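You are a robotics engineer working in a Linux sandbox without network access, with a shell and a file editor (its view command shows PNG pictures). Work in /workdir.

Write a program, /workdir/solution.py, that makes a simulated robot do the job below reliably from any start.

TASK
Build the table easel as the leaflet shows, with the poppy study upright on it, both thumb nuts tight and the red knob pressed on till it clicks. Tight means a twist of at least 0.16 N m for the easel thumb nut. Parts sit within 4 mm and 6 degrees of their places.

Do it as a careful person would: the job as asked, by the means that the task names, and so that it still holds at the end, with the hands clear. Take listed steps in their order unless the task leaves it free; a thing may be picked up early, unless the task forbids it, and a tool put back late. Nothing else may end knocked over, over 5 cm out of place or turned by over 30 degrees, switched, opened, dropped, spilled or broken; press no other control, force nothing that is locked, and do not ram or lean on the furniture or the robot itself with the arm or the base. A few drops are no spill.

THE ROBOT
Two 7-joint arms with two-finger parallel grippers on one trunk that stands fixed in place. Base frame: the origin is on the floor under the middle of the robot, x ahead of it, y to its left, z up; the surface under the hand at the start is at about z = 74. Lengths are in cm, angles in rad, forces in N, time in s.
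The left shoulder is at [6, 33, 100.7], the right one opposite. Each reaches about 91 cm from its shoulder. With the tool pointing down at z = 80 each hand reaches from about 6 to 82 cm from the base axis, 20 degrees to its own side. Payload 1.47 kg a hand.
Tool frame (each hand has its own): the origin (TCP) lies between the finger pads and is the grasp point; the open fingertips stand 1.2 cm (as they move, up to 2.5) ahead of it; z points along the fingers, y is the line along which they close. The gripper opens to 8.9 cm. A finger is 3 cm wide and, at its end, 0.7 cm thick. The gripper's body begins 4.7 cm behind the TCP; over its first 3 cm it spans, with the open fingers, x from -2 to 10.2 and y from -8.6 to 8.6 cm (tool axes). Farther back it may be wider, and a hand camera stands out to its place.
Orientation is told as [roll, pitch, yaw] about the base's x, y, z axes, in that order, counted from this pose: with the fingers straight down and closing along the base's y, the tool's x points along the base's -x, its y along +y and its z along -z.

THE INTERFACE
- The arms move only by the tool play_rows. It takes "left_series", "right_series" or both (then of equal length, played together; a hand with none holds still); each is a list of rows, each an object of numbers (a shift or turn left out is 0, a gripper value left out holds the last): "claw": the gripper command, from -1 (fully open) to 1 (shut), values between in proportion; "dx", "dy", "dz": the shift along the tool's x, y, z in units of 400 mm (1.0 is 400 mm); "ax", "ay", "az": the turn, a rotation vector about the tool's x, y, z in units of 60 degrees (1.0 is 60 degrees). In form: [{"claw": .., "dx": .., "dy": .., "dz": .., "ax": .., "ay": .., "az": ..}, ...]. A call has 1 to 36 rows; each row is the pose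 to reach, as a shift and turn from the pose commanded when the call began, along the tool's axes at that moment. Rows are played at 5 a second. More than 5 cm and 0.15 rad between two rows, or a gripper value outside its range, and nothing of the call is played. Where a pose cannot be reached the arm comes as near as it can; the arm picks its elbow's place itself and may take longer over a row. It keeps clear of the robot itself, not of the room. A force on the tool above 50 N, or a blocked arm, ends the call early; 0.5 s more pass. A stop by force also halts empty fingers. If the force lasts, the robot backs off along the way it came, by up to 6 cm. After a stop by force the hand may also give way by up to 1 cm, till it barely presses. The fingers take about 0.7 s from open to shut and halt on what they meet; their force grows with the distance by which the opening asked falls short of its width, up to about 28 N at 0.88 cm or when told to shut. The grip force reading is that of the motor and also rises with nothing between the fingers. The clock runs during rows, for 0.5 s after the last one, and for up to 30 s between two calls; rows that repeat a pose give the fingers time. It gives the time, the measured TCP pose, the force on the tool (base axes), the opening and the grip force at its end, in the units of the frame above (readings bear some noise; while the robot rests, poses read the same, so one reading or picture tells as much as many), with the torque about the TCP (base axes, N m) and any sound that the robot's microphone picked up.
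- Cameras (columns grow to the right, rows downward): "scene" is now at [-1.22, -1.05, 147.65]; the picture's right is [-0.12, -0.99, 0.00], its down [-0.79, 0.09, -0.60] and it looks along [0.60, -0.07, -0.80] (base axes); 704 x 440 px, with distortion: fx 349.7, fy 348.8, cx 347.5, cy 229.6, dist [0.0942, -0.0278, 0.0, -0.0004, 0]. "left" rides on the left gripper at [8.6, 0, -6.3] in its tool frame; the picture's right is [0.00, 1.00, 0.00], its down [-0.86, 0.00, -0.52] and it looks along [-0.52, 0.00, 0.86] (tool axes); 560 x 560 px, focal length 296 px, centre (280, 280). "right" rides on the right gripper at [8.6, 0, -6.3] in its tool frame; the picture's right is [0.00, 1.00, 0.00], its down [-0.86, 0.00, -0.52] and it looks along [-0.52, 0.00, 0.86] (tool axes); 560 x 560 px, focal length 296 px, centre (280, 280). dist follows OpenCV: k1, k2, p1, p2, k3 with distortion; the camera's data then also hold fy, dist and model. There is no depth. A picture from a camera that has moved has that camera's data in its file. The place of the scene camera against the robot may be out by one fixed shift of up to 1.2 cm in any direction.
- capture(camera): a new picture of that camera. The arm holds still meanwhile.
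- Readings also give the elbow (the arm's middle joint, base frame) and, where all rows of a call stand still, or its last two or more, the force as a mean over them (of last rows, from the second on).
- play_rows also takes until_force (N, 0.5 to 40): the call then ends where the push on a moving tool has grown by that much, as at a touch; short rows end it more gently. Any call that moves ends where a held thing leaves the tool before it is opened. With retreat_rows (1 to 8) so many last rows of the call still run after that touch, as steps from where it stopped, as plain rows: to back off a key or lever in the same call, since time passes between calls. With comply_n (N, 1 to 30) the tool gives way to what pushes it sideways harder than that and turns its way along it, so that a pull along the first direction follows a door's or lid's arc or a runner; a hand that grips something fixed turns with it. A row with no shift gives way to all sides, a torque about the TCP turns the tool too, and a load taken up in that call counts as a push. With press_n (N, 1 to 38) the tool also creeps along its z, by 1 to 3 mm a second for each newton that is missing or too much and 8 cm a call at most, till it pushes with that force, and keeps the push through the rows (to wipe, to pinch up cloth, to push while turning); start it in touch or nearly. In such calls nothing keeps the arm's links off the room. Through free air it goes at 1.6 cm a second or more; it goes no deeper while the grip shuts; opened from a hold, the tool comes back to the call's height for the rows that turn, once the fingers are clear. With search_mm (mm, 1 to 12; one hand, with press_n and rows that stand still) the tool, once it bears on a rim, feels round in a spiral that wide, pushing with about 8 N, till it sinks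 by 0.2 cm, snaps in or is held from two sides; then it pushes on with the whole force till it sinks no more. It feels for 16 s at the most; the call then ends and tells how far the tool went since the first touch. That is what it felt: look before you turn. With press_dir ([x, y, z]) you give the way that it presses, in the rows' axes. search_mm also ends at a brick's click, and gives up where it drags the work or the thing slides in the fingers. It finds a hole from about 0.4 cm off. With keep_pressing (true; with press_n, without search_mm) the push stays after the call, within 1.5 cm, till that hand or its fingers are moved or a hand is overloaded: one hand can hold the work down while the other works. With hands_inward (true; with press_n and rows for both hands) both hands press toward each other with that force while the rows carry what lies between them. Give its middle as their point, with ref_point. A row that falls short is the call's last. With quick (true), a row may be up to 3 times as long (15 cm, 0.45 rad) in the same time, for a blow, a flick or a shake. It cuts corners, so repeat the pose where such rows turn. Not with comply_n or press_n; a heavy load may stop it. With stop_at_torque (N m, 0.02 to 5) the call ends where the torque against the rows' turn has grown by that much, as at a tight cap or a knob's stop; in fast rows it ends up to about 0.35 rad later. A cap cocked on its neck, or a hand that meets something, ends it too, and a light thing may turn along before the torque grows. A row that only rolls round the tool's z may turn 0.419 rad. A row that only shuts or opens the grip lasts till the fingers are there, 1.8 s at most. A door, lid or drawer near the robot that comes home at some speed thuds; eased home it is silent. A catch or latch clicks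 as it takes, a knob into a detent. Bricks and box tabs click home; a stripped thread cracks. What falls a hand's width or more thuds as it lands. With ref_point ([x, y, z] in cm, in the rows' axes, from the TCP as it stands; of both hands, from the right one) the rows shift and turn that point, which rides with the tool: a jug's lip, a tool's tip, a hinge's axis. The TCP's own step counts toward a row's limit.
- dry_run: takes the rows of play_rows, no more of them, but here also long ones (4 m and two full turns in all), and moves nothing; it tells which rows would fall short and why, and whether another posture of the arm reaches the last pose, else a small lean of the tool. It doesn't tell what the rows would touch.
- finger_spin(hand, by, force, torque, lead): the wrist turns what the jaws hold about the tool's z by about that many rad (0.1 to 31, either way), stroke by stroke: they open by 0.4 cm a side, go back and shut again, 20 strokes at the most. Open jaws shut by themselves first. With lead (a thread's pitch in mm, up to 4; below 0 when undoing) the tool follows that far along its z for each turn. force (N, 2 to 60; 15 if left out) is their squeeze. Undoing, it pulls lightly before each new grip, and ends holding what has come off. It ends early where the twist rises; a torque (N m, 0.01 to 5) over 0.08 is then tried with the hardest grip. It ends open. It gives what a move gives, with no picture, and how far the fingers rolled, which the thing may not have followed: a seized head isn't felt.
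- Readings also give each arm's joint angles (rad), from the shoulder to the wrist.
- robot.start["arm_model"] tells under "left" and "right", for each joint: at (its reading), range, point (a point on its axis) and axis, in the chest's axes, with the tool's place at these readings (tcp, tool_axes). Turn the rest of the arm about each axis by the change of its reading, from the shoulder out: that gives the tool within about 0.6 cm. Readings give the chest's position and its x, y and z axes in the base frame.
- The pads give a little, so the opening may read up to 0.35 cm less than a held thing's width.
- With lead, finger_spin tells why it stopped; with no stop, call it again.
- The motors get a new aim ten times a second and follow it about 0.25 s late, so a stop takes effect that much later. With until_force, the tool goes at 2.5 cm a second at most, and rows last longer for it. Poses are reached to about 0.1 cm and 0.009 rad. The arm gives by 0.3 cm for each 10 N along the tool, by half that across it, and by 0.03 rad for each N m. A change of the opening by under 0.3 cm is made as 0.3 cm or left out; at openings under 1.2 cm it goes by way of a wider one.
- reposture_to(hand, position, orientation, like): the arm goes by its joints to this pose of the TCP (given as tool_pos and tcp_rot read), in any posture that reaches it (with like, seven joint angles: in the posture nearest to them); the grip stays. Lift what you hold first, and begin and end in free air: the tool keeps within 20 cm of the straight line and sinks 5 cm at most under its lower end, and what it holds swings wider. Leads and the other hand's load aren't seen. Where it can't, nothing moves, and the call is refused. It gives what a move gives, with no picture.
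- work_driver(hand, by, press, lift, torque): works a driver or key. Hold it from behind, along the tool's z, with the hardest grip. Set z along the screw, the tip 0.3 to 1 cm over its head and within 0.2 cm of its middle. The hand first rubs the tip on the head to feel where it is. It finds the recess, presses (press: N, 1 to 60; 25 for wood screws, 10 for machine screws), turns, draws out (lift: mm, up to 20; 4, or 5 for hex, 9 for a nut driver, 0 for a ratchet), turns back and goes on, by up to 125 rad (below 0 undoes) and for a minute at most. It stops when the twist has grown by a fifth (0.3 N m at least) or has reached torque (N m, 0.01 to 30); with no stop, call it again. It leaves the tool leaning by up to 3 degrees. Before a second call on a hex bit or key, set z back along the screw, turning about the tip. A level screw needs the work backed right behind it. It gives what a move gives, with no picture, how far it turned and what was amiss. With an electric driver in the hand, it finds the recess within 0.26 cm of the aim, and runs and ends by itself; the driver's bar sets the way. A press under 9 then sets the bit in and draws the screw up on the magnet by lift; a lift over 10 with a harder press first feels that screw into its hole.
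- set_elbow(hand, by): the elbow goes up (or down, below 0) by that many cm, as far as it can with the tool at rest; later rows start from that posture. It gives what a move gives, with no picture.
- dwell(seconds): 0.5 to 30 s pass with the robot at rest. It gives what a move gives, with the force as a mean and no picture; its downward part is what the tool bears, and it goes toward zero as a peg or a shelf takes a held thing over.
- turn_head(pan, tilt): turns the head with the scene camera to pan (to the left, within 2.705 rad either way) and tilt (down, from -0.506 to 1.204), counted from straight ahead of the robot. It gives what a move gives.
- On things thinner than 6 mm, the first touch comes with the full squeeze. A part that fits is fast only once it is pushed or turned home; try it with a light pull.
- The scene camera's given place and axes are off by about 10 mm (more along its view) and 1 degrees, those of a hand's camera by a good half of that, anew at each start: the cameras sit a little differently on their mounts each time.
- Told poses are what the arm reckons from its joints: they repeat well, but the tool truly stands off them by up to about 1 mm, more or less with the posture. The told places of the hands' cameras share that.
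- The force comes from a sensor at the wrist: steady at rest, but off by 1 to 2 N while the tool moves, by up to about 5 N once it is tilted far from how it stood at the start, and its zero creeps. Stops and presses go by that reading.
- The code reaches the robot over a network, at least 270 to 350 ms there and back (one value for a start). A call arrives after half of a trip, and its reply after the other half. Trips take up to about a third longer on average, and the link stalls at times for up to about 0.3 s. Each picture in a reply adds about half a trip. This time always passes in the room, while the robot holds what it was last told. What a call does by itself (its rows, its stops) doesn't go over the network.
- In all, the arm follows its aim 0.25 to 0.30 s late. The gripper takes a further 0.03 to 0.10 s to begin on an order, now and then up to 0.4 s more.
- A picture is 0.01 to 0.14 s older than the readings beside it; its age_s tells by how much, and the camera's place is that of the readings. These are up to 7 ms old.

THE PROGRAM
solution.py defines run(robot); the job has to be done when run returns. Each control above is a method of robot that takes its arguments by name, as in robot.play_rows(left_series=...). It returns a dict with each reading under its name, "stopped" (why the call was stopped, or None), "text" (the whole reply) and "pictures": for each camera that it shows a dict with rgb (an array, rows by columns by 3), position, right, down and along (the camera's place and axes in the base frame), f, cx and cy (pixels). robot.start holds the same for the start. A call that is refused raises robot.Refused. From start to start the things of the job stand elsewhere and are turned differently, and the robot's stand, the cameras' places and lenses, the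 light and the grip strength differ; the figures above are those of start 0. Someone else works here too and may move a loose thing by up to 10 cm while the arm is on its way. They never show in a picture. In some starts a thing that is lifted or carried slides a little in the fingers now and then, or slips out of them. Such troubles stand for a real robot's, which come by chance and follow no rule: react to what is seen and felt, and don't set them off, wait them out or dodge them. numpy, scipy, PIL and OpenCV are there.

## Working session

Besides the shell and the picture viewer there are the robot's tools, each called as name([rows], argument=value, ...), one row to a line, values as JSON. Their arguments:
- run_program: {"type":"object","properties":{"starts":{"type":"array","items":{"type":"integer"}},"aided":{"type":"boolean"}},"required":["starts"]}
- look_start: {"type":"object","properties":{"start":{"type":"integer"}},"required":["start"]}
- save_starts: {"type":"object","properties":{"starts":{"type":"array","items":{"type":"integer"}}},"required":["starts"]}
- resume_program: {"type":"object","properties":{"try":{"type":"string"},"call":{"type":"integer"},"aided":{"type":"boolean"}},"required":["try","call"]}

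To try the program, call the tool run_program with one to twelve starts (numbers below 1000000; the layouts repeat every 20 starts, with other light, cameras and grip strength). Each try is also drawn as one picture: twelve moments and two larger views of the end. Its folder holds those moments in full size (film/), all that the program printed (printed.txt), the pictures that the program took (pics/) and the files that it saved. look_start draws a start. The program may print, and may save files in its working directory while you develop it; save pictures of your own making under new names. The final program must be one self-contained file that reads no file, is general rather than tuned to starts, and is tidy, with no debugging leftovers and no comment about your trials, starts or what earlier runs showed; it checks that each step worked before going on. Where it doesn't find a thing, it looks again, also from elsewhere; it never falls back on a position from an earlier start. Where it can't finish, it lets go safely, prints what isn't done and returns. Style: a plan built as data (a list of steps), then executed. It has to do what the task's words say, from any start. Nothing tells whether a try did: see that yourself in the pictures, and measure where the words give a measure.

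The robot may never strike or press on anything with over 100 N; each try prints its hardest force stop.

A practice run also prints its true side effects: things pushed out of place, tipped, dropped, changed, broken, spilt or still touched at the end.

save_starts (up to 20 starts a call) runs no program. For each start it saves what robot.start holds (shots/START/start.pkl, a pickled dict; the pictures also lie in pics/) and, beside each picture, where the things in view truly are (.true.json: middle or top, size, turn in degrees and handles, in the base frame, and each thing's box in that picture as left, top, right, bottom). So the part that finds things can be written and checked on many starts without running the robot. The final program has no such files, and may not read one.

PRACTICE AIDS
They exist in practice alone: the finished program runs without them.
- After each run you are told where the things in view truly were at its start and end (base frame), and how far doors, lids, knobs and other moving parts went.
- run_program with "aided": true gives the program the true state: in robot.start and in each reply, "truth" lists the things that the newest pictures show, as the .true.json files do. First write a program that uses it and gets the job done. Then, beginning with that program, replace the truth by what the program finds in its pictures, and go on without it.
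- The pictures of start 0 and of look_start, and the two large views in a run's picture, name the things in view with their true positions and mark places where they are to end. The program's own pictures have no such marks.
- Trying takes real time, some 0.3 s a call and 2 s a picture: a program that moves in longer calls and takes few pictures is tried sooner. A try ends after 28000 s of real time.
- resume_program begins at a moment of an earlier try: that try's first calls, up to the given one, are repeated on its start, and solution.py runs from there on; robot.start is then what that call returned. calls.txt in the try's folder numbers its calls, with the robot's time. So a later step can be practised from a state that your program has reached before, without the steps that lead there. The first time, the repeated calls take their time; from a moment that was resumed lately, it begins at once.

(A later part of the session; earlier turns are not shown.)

run_program(starts=[2,3,9])

```text
start 2: the program ran to its end; ended at 187 s after 100 calls; force stops 0; side effects: ea upright1 is still touched; picture: runs/009_start2/film.png
truly, at the start (base frame, cm): easel base middle [60.9, -11.0, 75.4], turned -75.0 degrees; easel upright middle [57.6, 29.9, 74.8], turned -90.0 degrees; easel brace middle [45.7, 6.0, 76.4], turned -65.0 degrees; shelf pin middle [41.0, -24.3, 76.0], turned -98.0 degrees; steel washer middle [39.9, -31.8, 75.6], turned -98.0 degrees; easel upright middle [50.7, 23.2, 74.8], turned -109.0 degrees; easel brace middle [64.1, 4.7, 76.4], turned -101.0 degrees; shelf pin middle [40.4, -28.1, 76.0], turned -98.0 degrees; steel washer middle [39.4, -35.6, 75.6], turned -98.0 degrees; easel ledge middle [43.4, -7.4, 75.1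], turned -82.0 degrees; easel mast middle [48.6, 12.0, 74.5], turned -80.0 degrees; easel cross rail middle [34.2, -8.3, 74.6], turned 98.0 degrees; poppy study board middle [60.0, -34.1, 81.5], turned -89.0 degrees; top clamp middle [70.1, 11.1, 74.9], turned -112.0 degrees; small water pot middle [48.3, -30.3, 76.5], turned 3.0 degrees; brush beaker middle [40.2, -47.3, 77.1], turned 128.0 degrees
truly, at the end (base frame, cm): easel base middle [51.8, -7.4, 75.4], turned -3.0 degrees; easel upright middle [59.4, -5.8, 84.7], turned 177.0 degrees; easel brace middle [45.7, 6.0, 76.4], turned -65.0 degrees; shelf pin middle [41.0, -24.3, 76.0], turned -98.0 degrees; steel washer middle [39.9, -31.8, 75.6], turned -98.0 degrees; easel upright middle [50.7, 23.1, 82.8], turned -109.0 degrees; easel brace middle [64.1, 4.7, 76.4], turned -101.0 degrees; shelf pin middle [40.4, -28.1, 76.0], turned -98.0 degrees; steel washer middle [39.4, -35.6, 75.6], turned -98.0 degrees; easel ledge middle [69.7, 24.0, 75.1], turned -120.0 degrees; easel mast middle [48.6, 12.0, 74.5], turned -80.0 degrees; easel cross rail middle [34.2, -8.3, 74.6], turned 98.0 degrees; poppy study board middle [60.0, -34.1, 81.5], turned -89.0 degrees; top clamp middle [70.1, 11.1, 74.9], turned -112.0 degrees; small water pot middle [48.3, -30.3, 76.5], turned 3.0 degrees; brush beaker middle [40.2, -47.3, 77.1], turned 128.0 degrees
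trouble: reposture_to was refused: it found no way there; nothing moved
done up to right upright t 185.8 wall 368

start 3: the program ran to its end; ended at 88 s after 38 calls; force stops 0; side effects: ea upright1 is still touched; picture: runs/009_start3/film.png
truly, at the start (base frame, cm): easel base middle [56.3, -15.9, 75.4], turned 10.0 degrees; easel upright middle [42.9, 26.2, 74.8], turned -96.0 degrees; easel brace middle [55.1, 1.0, 76.4], turned -77.0 degrees; shelf pin middle [32.3, -19.0, 76.0], turned -76.0 degrees; steel washer middle [34.1, -26.4, 75.6], turned -76.0 degrees; easel upright middle [45.2, 18.6, 74.8], turned -101.0 degrees; easel brace middle [65.7, 3.7, 76.4], turned -103.0 degrees; shelf pin middle [33.2, -22.7, 76.0], turned -76.0 degrees; steel washer middle [34.9, -30.1, 75.6], turned -76.0 degrees; easel ledge middle [36.9, -4.1, 75.1], turned -95.0 degrees; easel mast middle [49.9, 11.6, 74.5], turned -82.0 degrees; easel cross rail middle [28.5, -2.1, 74.6], turned -94.0 degrees; poppy study board middle [54.8, -37.5, 81.5], turned -90.0 degrees; top clamp middle [72.3, 18.3, 74.9], turned 42.0 degrees; small water pot middle [65.4, -31.7, 76.5], turned -65.0 degrees; brush beaker middle [34.2, -44.2, 77.1], turned 109.0 degrees
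truly, at the end (base frame, cm): easel base middle [54.2, -10.2, 75.4], turned -1.0 degrees; easel upright middle [42.9, 26.2, 74.8], turned -96.0 degrees; easel brace middle [55.1, 1.0, 76.4], turned -77.0 degrees; shelf pin middle [32.3, -19.0, 76.0], turned -76.0 degrees; steel washer middle [34.1, -26.4, 75.6], turned -76.0 degrees; easel upright middle [45.2, 18.5, 82.8], turned -101.0 degrees; easel brace middle [65.7, 3.7, 76.4], turned -103.0 degrees; shelf pin middle [33.2, -22.7, 76.0], turned -76.0 degrees; steel washer middle [34.9, -30.1, 75.6], turned -76.0 degrees; easel ledge middle [33.9, -4.6, 75.1], turned -95.0 degrees; easel mast middle [49.9, 11.6, 74.5], turned -82.0 degrees; easel cross rail middle [28.5, -2.1, 74.6], turned -94.0 degrees; poppy study board middle [54.8, -37.5, 81.5], turned -90.0 degrees; top clamp middle [72.3, 18.3, 74.9], turned 42.0 degrees; small water pot middle [65.4, -31.7, 76.5], turned -65.0 degrees; brush beaker middle [34.2, -44.2, 77.1], turned 109.0 degrees
trouble: reposture_to was refused: it found no way there; nothing moved
done up to base t 86.9 wall 190

start 9: the program ran to its end; ended at 190 s after 114 calls; force stops 0; side effects: ea upright1 is still touched; picture: runs/009_start9/film.png
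truly, at the start (base frame, cm): easel base middle [70.8, -2.4, 75.4], turned -15.0 degrees; easel upright middle [63.8, 30.9, 74.8], turned -91.0 degrees; easel brace middle [63.7, 10.5, 76.4], turned -94.0 degrees; shelf pin middle [48.8, -16.4, 76.0], turned -90.0 degrees; steel washer middle [48.8, -24.0, 75.6], turned -90.0 degrees; easel upright middle [63.3, 24.4, 74.8], turned -95.0 degrees; easel brace middle [72.3, 10.6, 76.4], turned -95.0 degrees; shelf pin middle [48.8, -20.2, 76.0], turned -90.0 degrees; steel washer middle [48.8, -27.8, 75.6], turned -90.0 degrees; easel ledge middle [53.8, 0.5, 75.1], turned -90.0 degrees; easel mast middle [62.8, 14.6, 74.5], turned -88.0 degrees; easel cross rail middle [47.1, 2.4, 74.6], turned -85.0 degrees; poppy study board middle [66.0, -31.9, 81.5], turned -66.0 degrees; top clamp middle [88.8, 19.6, 74.9], turned -10.0 degrees; small water pot middle [56.4, -44.6, 76.5], turned -166.0 degrees; brush beaker middle [56.0, -36.4, 77.1], turned 39.0 degrees
truly, at the end (base frame, cm): easel base middle [54.5, -4.2, 75.4], turned -2.0 degrees; easel upright middle [63.8, 30.9, 74.8], turned -91.0 degrees; easel brace middle [63.7, 10.5, 76.4], turned -94.0 degrees; shelf pin middle [48.8, -16.4, 76.0], turned -90.0 degrees; steel washer middle [48.8, -24.0, 75.6], turned -90.0 degrees; easel upright middle [61.9, -2.5, 87.2], turned 178.0 degrees; easel brace middle [72.3, 10.6, 76.4], turned -95.0 degrees; shelf pin middle [48.8, -20.2, 76.0], turned -90.0 degrees; steel washer middle [48.8, -27.8, 75.6], turned -90.0 degrees; easel ledge middle [56.0, -53.8, 75.1], turned -150.0 degrees; easel mast middle [62.8, 14.6, 74.5], turned -88.0 degrees; easel cross rail middle [46.8, 24.1, 74.6], turned -90.0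 degrees; poppy study board middle [66.0, -31.9, 81.5], turned -66.0 degrees; top clamp middle [88.8, 19.6, 74.9], turned -10.0 degrees; small water pot middle [56.4, -44.6, 76.5], turned -166.0 degrees; brush beaker middle [56.0, -36.4, 77.1], turned 39.0 degrees
trouble: the upright does not go in
done up to base t 189.5 wall 389
```

```bash
cd /workdir; grep -v "^ *[0-9]* *[0-9.]*       " runs/009_start2/dbg.txt | sed -n '/STEP base/,$p' | grep -v "^  File\|^    \S\|^     *[~^]" | cut -c1-190 | head -150
```

```text
  17   37.7 ==== STEP base
  17   37.7 base track 3.538 [[56.188 -9.025 -0.66 ] [51.5   -7.     0.   ]]
  17   37.7 clearing ledge
  17   37.7 grasp ledge left 5 0.150 [41.95  -9.673 78.064]
  18   48.0    left reposture_to None force [ 0.  -0.1  0.1] opening 8.890
  19   48.0 measured [[ledge [470] 1.000]] #1
  19   48.0 off by [0.091 0.003]
  20   50.1    left play_rows None force [ 0.  -0.1  0.2] opening 2.660
  21   53.0    left play_rows None force [ 0.1 -0.1  0.1] opening 2.660
  22   54.2    left play_rows None force [ 0.  -0.1  0.2] opening 1.800
  23   55.9    left play_rows None force [ 0.   0.  -1.3] opening 1.800
  24   55.9 measured [[ledge [525] 0.860]] #2
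  24   55.9 in hand [ 0.094 -0.055  0.048 -0.001  0.001  0.001]
  25   58.4    left reposture_to None force [-0.1 -0.2 -1. ] opening 1.800
  26   60.2    left reposture_to None force [-0.1  0.  -1. ] opening 1.800
  27   60.2 measured [[ledge [525] 0.950]] #3
  27   60.2 in hand [ 0.09  -0.063  0.114 -0.015  0.     0.001]
  28   62.4    left play_rows None force [ 0.   0.  -0.5] opening 1.800
  29   65.3    left play_rows stopped in row 10 (left hand): the force on the tool changed by as much as was asked; the commanded pose now lies on the row's line, as far along as the tool go
  30   66.6    left play_rows None force [ 0.1 -0.1  0.2] opening 2.740
  31   67.8    left play_rows None force [ 0.  -0.2  0. ] opening 2.740
  31   67.8 grasp base left 4 0.050 [53.54  -2.553 78.015]
  32   70.0    left play_rows None force [ 0.1 -0.1  0. ] opening 8.890
  33   72.2    left reposture_to None force [-0.1 -0.1  0.1] opening 8.890
  34   74.2    left reposture_to None force [ 0.  -0.1  0.1] opening 8.890
  35   74.2 measured [[base [285] 0.960]] #4
  35   74.2 off by [0.092 0.002]
  36   77.1    left play_rows None force [ 0.  -0.2 -0.1] opening 5.080
  37   80.0    left play_rows None force [ 0.  -0.2  0.2] opening 5.080
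  38   81.5    left play_rows None force [0.3 0.6 0.3] opening 2.810
  38   81.5 drag 16 of 16
  39   86.0    left play_rows None force [ 0.7 -2.2 -0.2] opening 3.170
  40   87.2    left play_rows None force [ 0.1 -0.1  0. ] opening 5.110
  41   88.5    left play_rows None force [-0.1  0.  -0.1] opening 5.110
  42   89.7    left play_rows None force [-0.1 -0.2 -0.1] opening 5.110
  43   91.1    left play_rows None force [ 0.1 -0.1 -0.1] opening 8.890
  44   91.1 measured [[base [283] 0.340]] #5
  44   91.1 measured [[base [283] 0.390]] #6
  45   94.2    left reposture_to None force [ 0.2 -0.2 -0.2] opening 8.890
  46   96.8    right reposture_to None force [-0.3  0.3  0.2] opening 8.890
  47   99.3    right reposture_to None force [0.  0.1 0.5] opening 8.890
  49  103.3    right reposture_to None force [0.1 0.2 0.1] opening 8.890
  50  106.8    right reposture_to None force [0.3 0.1 0. ] opening 8.890
  52  112.3    right reposture_to None force [-0.2 -0.1  0. ] opening 8.890
  53  112.3 found again: base [52.703 -9.017 74.021]
  53  112.3 base track 0.145 [[52.101 -8.009 -0.119] [51.5   -7.     0.   ]]
  54  115.8    right reposture_to None force [ 0.  -0.2 -0.2] opening 8.890
  54  115.8 grasp base left 4 0.120 [ 41.752 -11.502  78.028]
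  55  118.2    left reposture_to None force [-0.1  0.   0.2] opening 8.890
  56  118.2 measured [[base [283] 0.970]] #7
  56  118.2 off by [0.085 0.001]
  57  120.3    left play_rows None force [ 0.  -0.1  0.4] opening 5.080
  58  123.2    left play_rows None force [0.1 0.  0.4] opening 5.080
  59  124.6    left play_rows None force [-1.2  2.   1.2] opening 2.810
  59  124.6 drag 16 of 16
  60  129.1    left play_rows None force [-1.   0.4  2.7] opening 2.840
  61  130.3    left play_rows None force [0.  0.1 0.1] opening 5.110
  62  131.6    left play_rows None force [0.1 0.  0. ] opening 5.110
  63  132.8    left play_rows None force [-0.1  0.  -0.2] opening 5.110
  64  134.4    left play_rows None force [ 0.  -0.1  0.1] opening 8.890
  65  134.4 measured [[base [285] 0.970]] #8
  65  134.4 STATE base
  65  134.4 ==== STEP right upright
  65  134.4 grasp upright left 3 0.260 [59.396 29.901 77.001]
  66  138.7    left reposture_to None force [ 0.  -0.3 -0.1] opening 8.890
  67  138.7 measured [[upright [172] 0.960]] #9
  67  138.7 off by [0.205 0.002]
  68  140.7    left play_rows None force [ 0.  -0.1  0.2] opening 2.990
  69  143.6    left play_rows None force [0.1 0.  0.1] opening 2.990
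  70  145.0    left play_rows None force [-0.2 -0.1  0.2] opening 1.580
  71  146.8    left play_rows None force [ 0.3 -0.3 -0.4] opening 1.580
  72  146.8 measured [[upright [177] 0.770]] #10
  72  146.8 in hand [-0.015 -0.026  0.016  0.002  0.003  0.001]
  72  146.8 seating left 0.530
  73  151.3    left reposture_to None force [ 0.2 -0.2 -0.2] opening 1.580
  74  152.5    left reposture_to None force [ 0.1 -0.7 -0.4] opening 1.580
  74  152.5 viewpoints 31 22 [1.7   1.745 1.819]
  75  155.3    right reposture_to None force [0.1 0.1 0.2] opening 8.890
  77  155.3 measured [[upright [175 106] 0.820] [base [122 276] 0.990]] #11
  77  155.3 in hand [-0.01  -0.026 -0.001 -0.003  0.005  0.004]
  77  155.3 line up [[-0.071 -0.135 2.667]] [-0.001 -0.    -0.002]
  78  158.0    left play_rows None force [ 0.1 -0.3 -0.2] opening 1.580
  80  158.0 measured [[upright [176 122] 0.890] [base [146 250] 0.970]] #12
  80  158.0 in hand [ 0.011 -0.018 -0.037 -0.009  0.004  0.003]
  80  158.0 line up [[0.042 -0.069 0.159]] [ 0.001  0.001 -0.004]
  81  160.0    left play_rows None force [ 0.1 -0.4 -0.2] opening 1.580
  83  160.0 measured [[upright [177 124] 0.900] [base [144 248] 0.990]] #13
  83  160.0 in hand [ 0.014 -0.018 -0.036 -0.007  0.006  0.003]
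  83  160.0 line up [[-0.038 -0.011 0.044]] [ 0.002  0.    -0.006]
  84  164.0    left play_rows None force [ 0.1 -0.3 -0.1] opening 1.580
  84  164.0 pushed 0.970 of 0.990
  85  165.7    left play_rows None force [ 0.2 -0.2 -0.2] opening 1.580
  85  165.7 pushed 1.230 of 1.220
  86  167.6    left play_rows stopped in row 6 (left hand): the force on the tool changed by as much as was asked; the commanded pose now lies on the row's line, as far along as the tool got
  86  167.6 pushed 0.220 of 0.890
  86  167.6 left 0.274
  87  168.8    left play_rows None force [ 0.2 -0.4  0.3] opening 2.990
  88  170.1    left play_rows None force [ 0.1 -0.2  0.2] opening 2.990
  89  172.0    left play_rows None force [ 0.2 -0.3  0.1] opening 8.890
  91  172.0 measured [[upright [166 123] 0.850] [base [263 247] 0.960]] #14
  91  172.0 seated right upright [ 0.014 -0.017  0.186  0.003 -0.003 -0.009]
  91  172.0 STATE right upright
  91  172.0 ==== STEP left upright
  91  172.0 grasp upright left 3 0.250 [52.38  22.59  77.001]
  92  174.3    left reposture_to None force [ 0.4 -0.4  0.2] opening 8.890
  93  177.8    left reposture_to None force [ 0.  -0.1  0. ] opening 8.890
  94  177.8 measured [[upright [172] 0.920]] #15
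  94  177.8 off by [0.124 0.001]
  95  179.9    left play_rows None force [0.1 0.  0.1] opening 2.950
  96  182.8    left play_rows None force [ 0.  -0.2  0.4] opening 2.950
  97  184.0    left play_rows None force [-0.2 -0.2  0.1] opening 1.580
  98  185.8    left play_rows None force [ 0.  -0.2 -0.3] opening 1.580
  99  185.8 measured [[upright [179] 0.800]] #16
  99  185.8 in hand [-0.071  0.036  0.001  0.014  0.003  0.   ]
  99  185.8 seating left 0.560
 100  185.8 TROUBLE Traceback (most recent call last):
<run_path>.Trouble: reposture_to was refused: it found no way there; nothing moved
```

```bash
cd /workdir; cat > lg.sh <<'EOF'
#!/bin/bash
# lg.sh run from-pattern [lines]: compact log
grep -v "^ *[0-9]* *[0-9.]*       " runs/$1/dbg.txt | sed -n "/$2/,\$p" | grep -v "^  File\|^    \S\|^     *[~^]\| None force" | sed 's/stopped in row \([0-9]*\) ([a-z]* hand): the force on the tool changed by as much as was asked;.* force \[/TOUCH \1 [/; s/  */ /g' | cut -c1-170 | head -${3:-80}
EOF
chmod +x lg.sh; grep -h "joints off" runs/009_start*/dbg.txt | awk '{$1="";$2="";print}' | tr -d '[]' | awk '{m=0;for(i=3;i<=9;i++){a=$i<0?-$i:$i; if(a>m)m=a}; printf "%.2f ",m}'; echo; python3 - <<'EOF'
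from fake import *
for s in(2,3):
    L=log(f'runs/009_start{s}'); e=L[-1]; prev=[x for x in L[:-1] if isinstance(x[3],dict) and 'left_joint angles' in x[3]][-1][3]
    print(e[1:], prev['left_joint angles'],prev['left_tool_pos'])
    lk=Linkage(L[0][3],'left'); T=lk.forward(np.linspace(prev['left_joint angles'],e[2]['like'],9))[0]; print(np.c_[T[:,:3,3],T[:,:3,2]].round(2))
EOF
./lg.sh 009_start9 "STEP right up"
```

```text
0.02 0.18 0.03 0.03 0.02 0.00 0.05 0.01 0.02 0.01 0.01 0.01 0.01 0.01 0.01 0.05 0.07 0.03 0.02 0.01 0.01 0.01 0.02 0.02 0.03 0.01 0.01 0.02 0.01 0.17 0.02 0.04 0.03 0.00 0.03 0.02 0.01 0.01 0.01 0.04 0.05 0.09 0.15 0.01 0.03 0.03 0.00 0.00 0.03 0.02 0.01 0.02 0.01 0.12 0.02 0.02 0.01 0.01 0.00 0.01 0.02 0.03 0.01 0.02 
('reposture_to', {'hand': 'left', 'position': [66.63745351201628, 12.553244072277565, 108.8919632577556], 'orientation': [-0.8699495950186018, 0.948419618993702, 1.5551107945941525], 'like': [0.06667706188079403, 0.24150445101496812, -0.0475103435454472, 1.9410143722864257, -1.3153299541656376, -0.573367398559314, 0.5297599079452391]}, 'it found no way there; nothing moved') [0.274, 0.347, -0.044, 1.908, -0.012, 1.145, -0.094] [52.25, 22.53, 85.04]
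[[ 52.19  22.54  85.03  -0.24   0.08  -0.97]
 [ 58.46  24.96  86.6    0.01   0.16  -0.99]
 [ 64.08  26.15  89.49   0.25   0.19  -0.95]
 [ 68.61  25.98  93.24   0.47   0.17  -0.87]
 [ 71.67  24.5   97.34   0.65   0.1   -0.75]
 [ 73.04  21.98 101.3    0.77  -0.02  -0.63]
 [ 72.61  18.8  104.69   0.84  -0.17  -0.52]
 [ 70.41  15.49 107.26   0.83  -0.35  -0.43]
 [ 66.64  12.55 108.89   0.76  -0.54  -0.38]]
('reposture_to', {'hand': 'left', 'position': [61.5556018645252, -6.09328975209317, 98.50310533732372], 'orientation': [-0.01322579646921429, 1.3080304453720828, 1.5417002000919617], 'like': [0.1779293472775693, 0.5613394396508298, 0.18161082876019502, 1.6463193258661462, 1.4552344084878301, 1.1069837841676173, -2.1496024221050365]}, 'it found no way there; nothing moved') [0.316, 0.225, 0.016, 2.082, 0.035, 1.091, 0.115] [46.78, 18.21, 85.03]
[[46.73 18.23 85.04 -0.25  0.05 -0.97]
 [47.39 14.36 85.26 -0.28 -0.11 -0.95]
 [48.38 10.48 85.94 -0.3  -0.27 -0.92]
 [49.74  6.72 87.08 -0.29 -0.43 -0.85]
 [51.45  3.2  88.67 -0.27 -0.58 -0.77]
 [53.51  0.05 90.67 -0.23 -0.71 -0.67]
 [55.9  -2.62 93.03 -0.17 -0.82 -0.54]
 [58.6  -4.69 95.67 -0.1  -0.91 -0.41]
 [61.56 -6.09 98.5  -0.01 -0.97 -0.26]]
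 60 126.6 ==== STEP right upright
 60 126.6 grasp upright left 3 0.180 [65.045 24.316 77.023]
 62 130.3 measured [[upright [167] 0.940]] #9
 62 130.3 off by [0.117 0.003]
 67 138.5 measured [[upright [174] 0.860]] #10
 67 138.5 in hand [-0.021 0.05 -0.017 0.006 0.003 -0.005]
 67 138.5 seating left 0.500
 69 144.3 viewpoints 69 31 [1.538 1.611 1.661]
 73 147.7 measured [[upright [177 175] 0.940] [base [116 302] 0.960]] #11
 73 147.7 in hand [-0.02 0.055 -0.011 -0.011 -0. 0.001]
 73 147.7 line up [[0.203 0.137 2.677]] [ 0.009 0.001 -0.017]
 76 150.7 measured [[upright [187 207] 0.960] [base [156 287] 0.940]] #12
 76 150.7 in hand [-0.029 0.054 0.007 -0.011 -0. 0.001]
 76 150.7 line up [[-0.011 0.073 -0.002]] [-0.001 0.003 0.002]
 79 153.0 measured [[upright [186 207] 0.940] [base [147 287] 0.940]] #13
 79 153.0 in hand [-0.032 0.053 0.008 -0.011 -0.001 0.001]
 79 153.0 line up [[-0.021 -0.030 -0.024]] [-0. 0.003 0.001]
 80 156.9 left play_rows TOUCH 9 [ 0.7 -0.2 0.9] opening 1.600
 80 156.9 pushed 0.540 of 0.930
 83 158.0 measured [[upright [187 207] 0.940] [base [161 286] 0.930]] #14
 83 158.0 in hand [-0.029 0.054 0.003 -0.009 -0.001 0. ]
 83 158.0 line up [[-0.000 0.003 -0.043]] [0. 0.003 0.003]
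 84 162.1 left play_rows TOUCH 10 [ 0.3 -0.4 0.1] opening 1.600
 84 162.1 pushed 0.620 of 0.910
 87 163.2 measured [[upright [184 206] 0.960] [base [137 289] 0.940]] #15
 87 163.2 in hand [-0.03 0.053 0.002 -0.01 -0.001 0.002]
 87 163.2 line up [[-0.039 -0.042 0.095]] [0.001 0.002 0.002]
 90 165.5 measured [[upright [186 208] 0.960] [base [144 284] 0.940]] #16
 90 165.5 in hand [-0.032 0.054 0.006 -0.011 -0.001 0.002]
 90 165.5 line up [[-0.039 -0.035 -0.015]] [0. 0.002 0.001]
 93 167.8 measured [[upright [187 208] 0.950] [base [147 282] 0.960]] #17
 93 167.8 in hand [-0.032 0.052 0.01 -0.011 -0.001 0.002]
 93 167.8 line up [[-0.054 -0.055 -0.044]] [-0. 0.002 0.002]
 96 170.2 measured [[upright [187 204] 0.950] [base [137 285] 0.950]] #18
 96 170.2 in hand [-0.034 0.055 0.012 -0.011 -0.002 0.001]
 96 170.2 line up [[0.049 -0.047 0.100]] [-0.001 -0.006 0.001]
 97 174.2 left play_rows TOUCH 10 [0.1 0.1 0.2] opening 1.600
 97 174.2 pushed 0.680 of 1.050
 100 175.3 measured [[upright [186 207] 0.950] [base [147 288] 0.940]] #19
 100 175.3 in hand [-0.032 0.056 0.01 -0.01 -0.002 0.001]
 100 175.3 line up [[0.056 -0.008 0.012]] [ 0. -0.006 0.002]
 103 177.6 measured [[upright [187 208] 0.950] [base [140 286] 0.960]] #20
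 103 177.6 in hand [-0.026 0.053 0.002 -0.01 -0.002 0.001]
 103 177.6 line up [[-0.077 -0.014 0.035]] [ 0.001 0.003 -0.007]
 106 179.9 measured [[upright [186 207] 0.950] [base [145 286] 0.940]] #21
 106 179.9 in hand [-0.025 0.053 -0.002 -0.01 -0.002 0.001]
 106 179.9 line up [[-0.079 -0.019 0.038]] [ 0.002 0.002 -0.006]
 109 182.3 measured [[upright [184 207] 0.940] [base [137 284] 0.960]] #22
 109 182.3 in hand [-0.025 0.053 -0.001 -0.01 -0.002 0.001]
 109 182.3 line up [[-0.078 -0.014 0.038]] [ 0.002 0.003 -0.007]
 112 184.6 measured [[upright [187 208] 0.940] [base [151 286] 0.930]] #23
 112 184.6 in hand [-0.022 0.053 -0.006 -0.011 -0.002 0.001]
 112 184.6 line up [[-0.082 -0.028 0.036]] [ 0.002 0.002 -0.008]
 113 188.4 left play_rows TOUCH 8 [0.4 0. 0.4] opening 1.600
 113 188.4 pushed 0.510 of 0.990
 114 189.5 TROUBLE Traceback (most recent call last):
<run_path>.Trouble: the upright does not go in
```

```bash
cd /workdir; ls runs/009_start3/film | tail -4; python3 montage.py v/s.png 2 0.8 runs/009_start3/film/$(ls runs/009_start3/film | tail -1) runs/009_start2/film/$(ls runs/009_start2/film | tail -1); python3 - <<'EOF'
from fake import *
for s in(2,3,9):
    L=log(f'runs/009_start{s}'); prev=None
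    for e in L:
        if e[1]=='reposture_to' and prev['left_opening']<2 and e[2]['hand']=='left': print(s,e[0],np.round(prev['left_joint angles'],2),np.round(e[2]['like'],2),prev['right_tool_pos'],prev['right_joint angles'],e[3] if isinstance(e[3],str) else round(e[3]['time_s']-prev['time_s'],1))
        if isinstance(e[3],dict) and 'left_opening' in e[3]: prev=e[3]
EOF
```

```text
08_74s.png
09_81s.png
10_87s.png
11_88s.png
2 25 [ 0.92  0.4  -0.06  1.82  0.03  0.91  2.55] [ 0.44  0.36 -0.02  1.72  0.03  1.26  1.88] [32.02, -44.0, 107.98] [-0.387, -0.665, -0.009, 2.297, -0.005, 1.513, 0.133] 2.5
2 26 [ 0.44  0.36 -0.03  1.73  0.03  1.26  1.88] [ 0.15  0.61  0.02  1.49 -0.01  1.04  1.22] [32.05, -43.97, 107.96] [-0.386, -0.665, -0.009, 2.295, -0.005, 1.513, 0.133] 1.8
2 73 [0.04 0.53 0.01 1.62 0.01 1.24 0.05] [ 0.15  0.5   0.16  1.73  1.43  1.19 -2.18] [32.0, -43.99, 107.99] [-0.194, -0.679, -0.14, 2.299, -0.087, 1.517, 1.274] 4.5
2 74 [ 0.13  0.5   0.18  1.73  1.43  1.18 -2.17] [ 0.15  0.63  0.16  1.73  1.46  1.17 -2.31] [32.0, -44.0, 107.99] [-0.194, -0.679, -0.14, 2.299, -0.087, 1.517, 1.274] 1.2
2 100 [ 0.27  0.35 -0.04  1.91 -0.01  1.14 -0.09] [ 0.07  0.24 -0.05  1.94 -1.32 -0.57  0.53] [61.2, -12.98, 86.07] [0.112, 0.475, 0.086, 1.796, 0.641, 0.904, 1.892] it found no way there; nothing moved
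3 38 [0.32 0.22 0.02 2.08 0.04 1.09 0.12] [ 0.18  0.56  0.18  1.65  1.46  1.11 -2.15] [32.02, -43.97, 108.0] [-0.578, -0.677, 0.119, 2.3, 0.075, 1.511, -1.536] it found no way there; nothing moved
9 68 [ 0.11  0.77  0.04  1.23 -0.01  1.4   0.07] [ 0.09  0.61  0.11  1.61  1.4   1.2  -1.4 ] [44.2, -8.93, 85.3] [0.569, 0.103, -0.007, 2.272, 0.0, 0.766, 2.143] 3.7
9 69 [ 0.11  0.6   0.09  1.61  1.41  1.21 -1.4 ] [ 0.07  0.68  0.17  1.66  1.4   1.2  -2.28] [44.21, -8.93, 85.3] [0.569, 0.103, -0.007, 2.272, 0.0, 0.766, 2.143] 2.1
```

View /workdir/v/s.png

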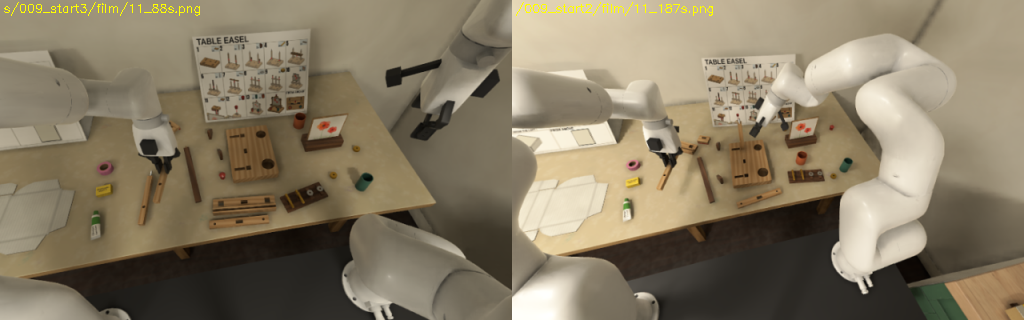

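```bash
cd /workdir; cat > mx.py <<'EOF'
"""mx.py script.py model-run: experiment solution from the sources plus a script with run2(robot, b)"""
import sys, dev
pre='''
def run(robot):
    robot = _ROBOT[0] = Logged(robot)
    m = pickle.load(open("/workdir/runs/%s/log.pkl", "rb"))[3]
    robot.start = {**{k: m[k] for k in ("arm_model", "chest position", "chest axes")}, **robot.start}
    b = Builder(robot)
    try: run2(robot, b)
    except Exception: print(traceback.format_exc()[-900:])
''' % sys.argv[2]
open('/workdir/solution.py','w').write(dev.source()+open('logger.py').read()+open('devrun.py').read()+pre+open(sys.argv[1]).read())
EOF
cat > e1.py <<'EOF'
def run2(robot,b):
    a=b.arms[0]; q0=a.joints.copy(); q1=np.array([0.178,0.561,0.182,1.646,1.455,1.107,-2.150])
    def tr(name,q):
        t=robot.t
        try: a.swing(q); print(name,'ok',round(robot.t-t,1)); return True
        except Trouble as e: print(name,'refused'); return False
    if tr('full',q1): tr('back',q0)
    for s in (0.75,0.5,0.25):
        if tr(f'{s}',q0+s*(q1-q0)):
            if tr('  rest',q1): tr('  back',q0+s*(q1-q0))
            tr('  back',q0)
    for h in (4,8,14):
        a.move(pose(h*Z)@a.linkage.forward(q0[None])[0][0]); q=a.joints.copy()
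        if tr(f'from {h} higher',q1): tr('  back',q); break
EOF
python3 mx.py e1.py 009_start3
```

```text
(no output)
```

resume_program(try="runs/009_start3", call=36)

```text
start 3: the program ran to its end; ended at 126 s after 16 calls; force stops 0; side effects: ea upright1 is still touched; picture: runs/010_start3/film.png
truly, at the start (base frame, cm): easel base middle [56.3, -15.9, 75.4], turned 10.0 degrees; easel upright middle [42.9, 26.2, 74.8], turned -96.0 degrees; easel brace middle [55.1, 1.0, 76.4], turned -77.0 degrees; shelf pin middle [32.3, -19.0, 76.0], turned -76.0 degrees; steel washer middle [34.1, -26.4, 75.6], turned -76.0 degrees; easel upright middle [45.2, 18.6, 74.8], turned -101.0 degrees; easel brace middle [65.7, 3.7, 76.4], turned -103.0 degrees; shelf pin middle [33.2, -22.7, 76.0], turned -76.0 degrees; steel washer middle [34.9, -30.1, 75.6], turned -76.0 degrees; easel ledge middle [36.9, -4.1, 75.1], turned -95.0 degrees; easel mast middle [49.9, 11.6, 74.5], turned -82.0 degrees; easel cross rail middle [28.5, -2.1, 74.6], turned -94.0 degrees; poppy study board middle [54.8, -37.5, 81.5], turned -90.0 degrees; top clamp middle [72.3, 18.3, 74.9], turned 42.0 degrees; small water pot middle [65.4, -31.7, 76.5], turned -65.0 degrees; brush beaker middle [34.2, -44.2, 77.1], turned 109.0 degrees
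truly, at the end (base frame, cm): easel base middle [54.2, -10.2, 75.4], turned -1.0 degrees; easel upright middle [42.9, 26.2, 74.8], turned -96.0 degrees; easel brace middle [55.1, 1.0, 76.4], turned -77.0 degrees; shelf pin middle [32.3, -19.0, 76.0], turned -76.0 degrees; steel washer middle [34.1, -26.4, 75.6], turned -76.0 degrees; easel upright middle [45.1, 18.6, 86.8], turned -101.0 degrees; easel brace middle [65.7, 3.7, 76.4], turned -103.0 degrees; shelf pin middle [33.2, -22.7, 76.0], turned -76.0 degrees; steel washer middle [34.9, -30.1, 75.6], turned -76.0 degrees; easel ledge middle [33.9, -4.6, 75.1], turned -95.0 degrees; easel mast middle [49.9, 11.6, 74.5], turned -82.0 degrees; easel cross rail middle [28.5, -2.1, 74.6], turned -94.0 degrees; poppy study board middle [54.8, -37.5, 81.5], turned -90.0 degrees; top clamp middle [72.3, 18.3, 74.9], turned 42.0 degrees; small water pot middle [65.4, -31.7, 76.5], turned -65.0 degrees; brush beaker middle [34.2, -44.2, 77.1], turned 109.0 degrees
full refused
0.75 ok 3.5
  rest ok 1.7
  back ok 1.8
  back ok 3.1
0.5 ok 2.5
  rest ok 2.4
  back ok 2.4
  back ok 2.4
0.25 ok 1.8
  rest ok 3.1
  back ok 3.2
  back ok 1.8
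from 4 higher ok 4.1
  back ok 4.1
```

```bash
cd /workdir; cat > e2.py <<'EOF'
def run2(robot,b):
    a=b.arms[0]; T0=a.tool.copy()
    for off,mm,n in(((0,0,0),3,9),((0.1,0.1,0),3,9),((-0.2,0.1,0),4,9),((0,0.15,0),2,4)):
        a.move(pose(np.array(off))@T0); t=robot.t; p0=a.tool[:3,3]
        a.play([a.aim],press_n=n,search_mm=mm,press_dir=(a.aim[:3,:3].T@-Z).tolist()); a.aim=a.tool
        txt=a.reply['text']
        print(off,round(robot.t-t,1),(a.tool[:3,3]-p0).round(2),a.force,a.reply['stopped'],'|',txt[:txt.index('time_s')][:300])
        a.move(pose(Z*(T0[2,3]-a.tool[2,3]+0.1))@a.aim,step=0.5,until_force=12); print('   up',a.reply['stopped'],a.force)
    b.look(*b.arms)
EOF
python3 mx.py e2.py 009_start9; grep -n "^7[6-9]\|^8[01]" runs/009_start9/calls.txt | cut -c1-100; head -3 runs/009_start9/calls.txt | cut -c1-200
```

```text
76:76 151.6 s capture
77:77 153.0 s play_rows
78:78 153.4 s capture
79:79 153.9 s capture
80:80 156.9 s play_rows
81:81 158.0 s play_rows
1 1.3 s reposture_to
2 1.6 s capture
3 8.5 s reposture_to
```

resume_program(try="runs/009_start9", call=79)

```text
start 9: the program ran to its end; ended at 212 s after 14 calls; force stops 0; side effects: ea upright1 is still touched; picture: runs/011_start9/film.png
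truly, at the start (base frame, cm): easel base middle [70.8, -2.4, 75.4], turned -15.0 degrees; easel upright middle [63.8, 30.9, 74.8], turned -91.0 degrees; easel brace middle [63.7, 10.5, 76.4], turned -94.0 degrees; shelf pin middle [48.8, -16.4, 76.0], turned -90.0 degrees; steel washer middle [48.8, -24.0, 75.6], turned -90.0 degrees; easel upright middle [63.3, 24.4, 74.8], turned -95.0 degrees; easel brace middle [72.3, 10.6, 76.4], turned -95.0 degrees; shelf pin middle [48.8, -20.2, 76.0], turned -90.0 degrees; steel washer middle [48.8, -27.8, 75.6], turned -90.0 degrees; easel ledge middle [53.8, 0.5, 75.1], turned -90.0 degrees; easel mast middle [62.8, 14.6, 74.5], turned -88.0 degrees; easel cross rail middle [47.1, 2.4, 74.6], turned -85.0 degrees; poppy study board middle [66.0, -31.9, 81.5], turned -66.0 degrees; top clamp middle [88.8, 19.6, 74.9], turned -10.0 degrees; small water pot middle [56.4, -44.6, 76.5], turned -166.0 degrees; brush beaker middle [56.0, -36.4, 77.1], turned 39.0 degrees
truly, at the end (base frame, cm): easel base middle [54.6, -4.0, 75.4], turned -2.0 degrees; easel upright middle [63.8, 30.9, 74.8], turned -91.0 degrees; easel brace middle [63.7, 10.5, 76.4], turned -94.0 degrees; shelf pin middle [48.8, -16.4, 76.0], turned -90.0 degrees; steel washer middle [48.8, -24.0, 75.6], turned -90.0 degrees; easel upright middle [62.2, -2.1, 87.3], turned 179.0 degrees; easel brace middle [72.3, 10.6, 76.4], turned -95.0 degrees; shelf pin middle [48.8, -20.2, 76.0], turned -90.0 degrees; steel washer middle [48.8, -27.8, 75.6], turned -90.0 degrees; easel ledge middle [56.0, -53.8, 75.1], turned -150.0 degrees; easel mast middle [62.8, 14.6, 74.5], turned -88.0 degrees; easel cross rail middle [46.8, 24.1, 74.6], turned -90.0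 degrees; poppy study board middle [66.0, -31.9, 81.5], turned -66.0 degrees; top clamp middle [88.8, 19.6, 74.9], turned -10.0 degrees; small water pot middle [56.4, -44.6, 76.5], turned -166.0 degrees; brush beaker middle [56.0, -36.4, 77.1], turned 39.0 degrees
(0, 0, 0) 19.1 [ 0.26  0.05 -2.55] [-5.1  0.5  9.8] None | 
   up None [ 0.  -0.2  0.2]
(0.1, 0.1, 0) 6.7 [ 0.32  0.2  -2.48] [ 0.1 -0.1  1.4] stopped in row 1 (left hand): it sank and bears again, or is held from two sides; the commanded pose is now the measured one | 
   up None [ 0.2 -0.1  0. ]
(-0.2, 0.1, 0) 7.8 [ 0.48  0.17 -2.56] [0.2 0.1 1.2] stopped in row 1 (left hand): it sank and bears again, or is held from two sides; the commanded pose is now the measured one | 
   up None [ 0.4 -0.1  0.1]
(0, 0.15, 0) 9.7 [ 0.21  0.21 -2.57] [0.6 0.2 1.3] stopped in row 1 (left hand): it sank and bears again, or is held from two sides; the commanded pose is now the measured one | 
   up None [0.3 0.  0.2]
```

```bash
cd /workdir; python3 sh.py 009_start9 14 -s 1.5 -f
```

```text
(no output)
```

View /workdir/v/s.png

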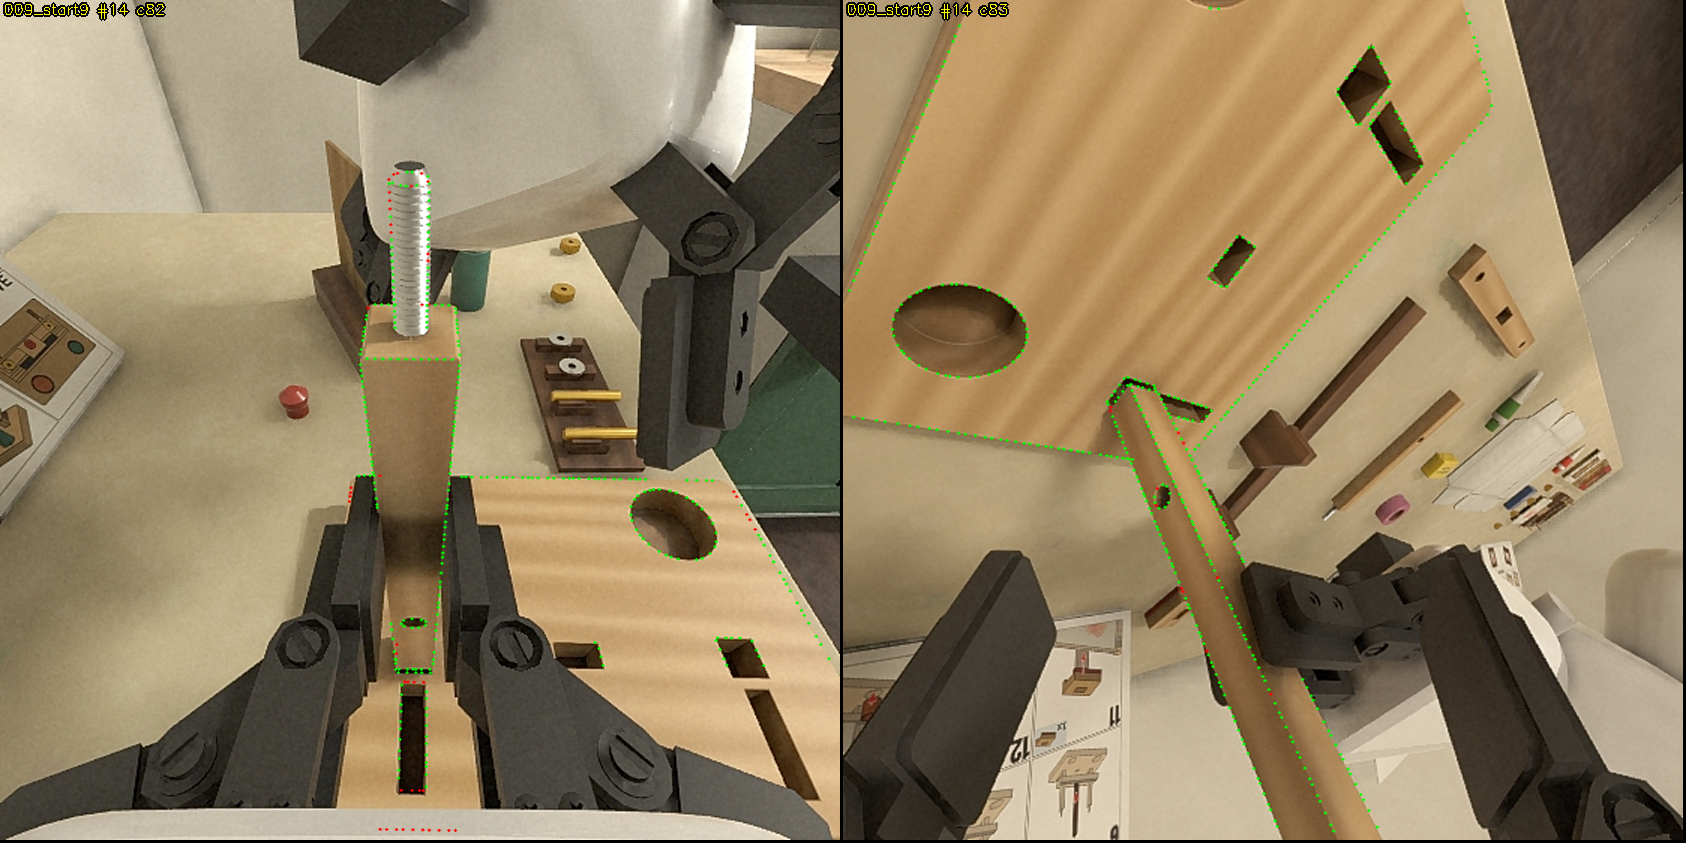

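```bash
cd /workdir; cat > zm.py <<'EOF'
"""zm.py run n view cx cy [half] ... zoomed overlay + raw"""
from dev import *
a=sys.argv[1:]; d='runs/'+a[0]; L={e[0]:e for e in log(d)}; S={}
f=open(d+'/show.pkl','rb')
while 1:
    try: n,o=pickle.load(f); S[n]=o
    except Exception: break
ims=[]
for spec in a[1:]:
    n,v,cx,cy,h=map(int,spec.split(',')); call,ss=S[n][v]; scale=200/h
    raw=cv2.resize(cv2.imread(L[call][3]['file']),None,fx=scale,fy=scale,interpolation=cv2.INTER_CUBIC); im=raw.copy()
    for px,miss,trust in ss:
        for p,m,t in zip(px,miss,trust): cv2.circle(im,tuple(np.round(((p+.5)*scale-.5)*16).astype(int)),24,(0,255,0) if abs(m)<1.2 and t>.3 else (0,0,255),-1,cv2.LINE_AA,4)
    s=np.s_[max(0,int((cy-h)*scale)):int((cy+h)*scale),max(0,int((cx-h)*scale)):int((cx+h)*scale)]; ims+=[raw[s],im[s]]
tile(ims,'v/s.png',1640)
EOF
python3 zm.py 009_start9 14,0,275,450,28 14,1,200,265,32
```

```text
(no output)
```

View /workdir/v/s.png

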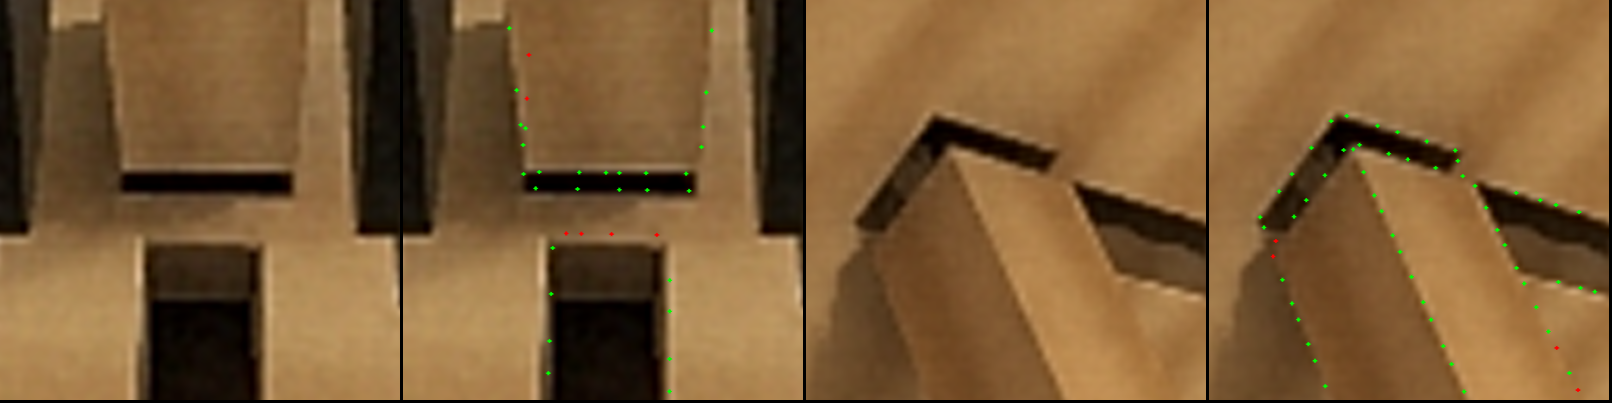

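```bash
cd /workdir; python3 - <<'EOF'
from ed import *
sub('j_build.py','FOOT = 0.6 ','FOOT = 0.8 ')
between('e_arm.py','    def swing(','    def hand(','''    def swing(self, q, goal=None):
        """Goes straight by the joints to a posture. A swing that is refused is made in two
        halves, or as rows if it is short."""
        tools = self.linkage.forward(np.linspace(self.joints, q, 9))[0]
        goal = tools[-1] if goal is None else goal
        angles = Rotation.from_matrix(goal[:3, :3] @ DOWN).as_euler("xyz")
        if self.command("reposture_to", hand=self.side, position=goal[:3, 3].tolist(),
                        orientation=angles.tolist(), like=q.tolist()):
            self.aim = goal
        elif abs(q - self.joints).max() > 0.45:
            self.swing((self.joints + q) / 2)
            self.swing(q, goal)
        else:
            self.move(*tools[2:-1:2], goal)
        if self.reply["stopped"] or gap(goal, self.tool)[0] > 1.0:
            self.aim = self.tool
            raise Trouble(f"the {self.side} arm was stopped on its way")

''')
between('e_arm.py','    def command(','    def play(','''    def command(self, name, **arguments):
        """Makes a call; tells whether it was taken."""
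        try:
            self.read(getattr(self.robot, name)(**arguments))
        except self.robot.Refused as refusal:
            LOG("refused", name, refusal)
            return False
        LOG("  ", self.side, name, self.reply["stopped"], "force", self.force, "opening", self.opening)
        if self.load and "left the tool" in (self.reply["stopped"] or ""):
            self.aim = self.tool
            raise Trouble(f"the {self.load.kind.name} slipped out of the fingers")
        return True

''')
sub('e_arm.py','''            self.command("play_rows", **{f"{self.side}_series": rows}, **options)
''','''            if not self.command("play_rows", **{f"{self.side}_series": rows}, **options):
                raise Trouble(f"a move of the {self.side} arm was refused")
''')
sub('e_arm.py','''    def set_fingers(''','''    def press(self, poses, way, force, **options):
        """Plays rows while the tool presses along a way."""
        self.play(poses, press_n=force, press_dir=(way @ self.aim[:3, :3]).tolist(), **options)
        self.aim = self.tool

    def set_fingers(''')
between('j_build.py','    def line_up(','    def push(','''    def line_up(self, step, gate, stance):
        """Brings the part to just before a gate, by sight; gives the way and the distance left."""
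        arm, thing = stance.arm, stance.arm.load
        own = [point for point, _, _ in gate]
        for attempt in range(5):
            self.check_load(arm, *self.hosts(gate))
            wanted = self.gate_pose(step, gate) @ pose(-self.STANDOFF * np.array(step.way))
            now = thing.T @ inv(thing.kind.turns[stance.tag])
            off = moved(inv(wanted) @ now, own) - own
            way, ahead = wanted[:3, :3] @ step.way, (off @ step.way).mean()
            aside = np.linalg.norm(np.cross(off, step.way), axis=1).max()
            LOG("line up", off.round(3).tolist(), to_twist(inv(wanted) @ now)[3:])
            if aside < 0.04 + 0.025 * attempt and abs(ahead) < 0.25 and gap(wanted, now)[1] < 0.025:
                return way, self.STANDOFF - ahead
            goal = wanted @ inv(now) @ arm.tool
            detour = [pose(way * max(ahead, -2.5)) @ goal] if ahead < -1.5 else []
            arm.move(*detour, goal, step=1.2)
        raise Trouble(f"the {step.kind} cannot be lined up")

''')
between('j_build.py','    def enter(','    def remaining(','''    def feel(self, arm, way, force):
        """Lets the part feel round for its hole; gives how far it went on."""
        start = arm.tool[:3, 3]
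        if force > 7:
            arm.press([arm.aim], way, force, search_mm=3)
        else:
            side = unit(np.cross(way, (1, 2, 3)))
            spiral = [pose(0.03 * np.sqrt(k) * moved(turn(way, 2.2 * np.sqrt(8 * k)), side)) @ arm.aim
                      for k in range(30)]
            arm.press(spiral + [arm.aim] * 2, way, force)
        LOG("felt", arm.tool[:3, 3] - start, arm.force)
        return (arm.tool[:3, 3] - start) @ way

    def enter(self, step, gate, stance):
        """Gets the part into a gate; gives the way and how deep it went."""
        arm = stance.arm
        for attempt in range(4):
            way, before = self.line_up(step, gate, stance)
            depth = self.push(arm, way, before + 0.6, min(step.force, 3)) - before
            if depth < 0.35:
                depth += self.feel(arm, way, step.force)
            if depth > 0.35:
                return way, depth
            arm.move(pose(-(depth + self.STANDOFF) * way) @ arm.aim)
        raise Trouble(f"the {step.kind} does not go in")

''')
sub('j_build.py','''    drop: float = 0.0
''','''    drop: float = 0.0
    force: float = 8.0
''')
sub('j_build.py','"slide_home", (0, 1, 0))','"slide_home", (0, 1, 0), force=2.0)')
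sub('j_build.py','''        if not self.take_viewpoint(watcher, points.mean(0), taken, flaw,
                                   reach=(14 + spread / 4, 24 + spread / 4)):
            raise Trouble("the free hand finds no place to watch from")
''','''        if not self.take_viewpoint(watcher, points.mean(0), taken, flaw,
                                   reach=(14 + spread / 4, 24 + spread / 4)):
            self.retire(watcher)
''')
sub('j_build.py','''        left -= self.push(stance.arm, way, left + 0.4, 4)
''','''        if left > -0.3:
            left -= self.push(stance.arm, way, left + 0.4, 4)
''')
sub('i_handle.py','''        thing.guess, thing.carrier, views = None, None, []
        for more in (lambda: self.views_round(near), self.survey, lambda: self.survey(9)):
''','''        thing.guess, thing.carrier, views = None, None, []
        for more in (lambda: self.look(*self.arms), lambda: self.views_round(near), self.survey,
                     lambda: self.survey(9)):
''')
EOF
python3 mk.py; python3 fake.py 3 | cut -c1-200
```

```text
3 ok | site [ 54. -10.   0.] t 784 cpu 13 short 0 ['DRAG', 'brace', 'washer']
```

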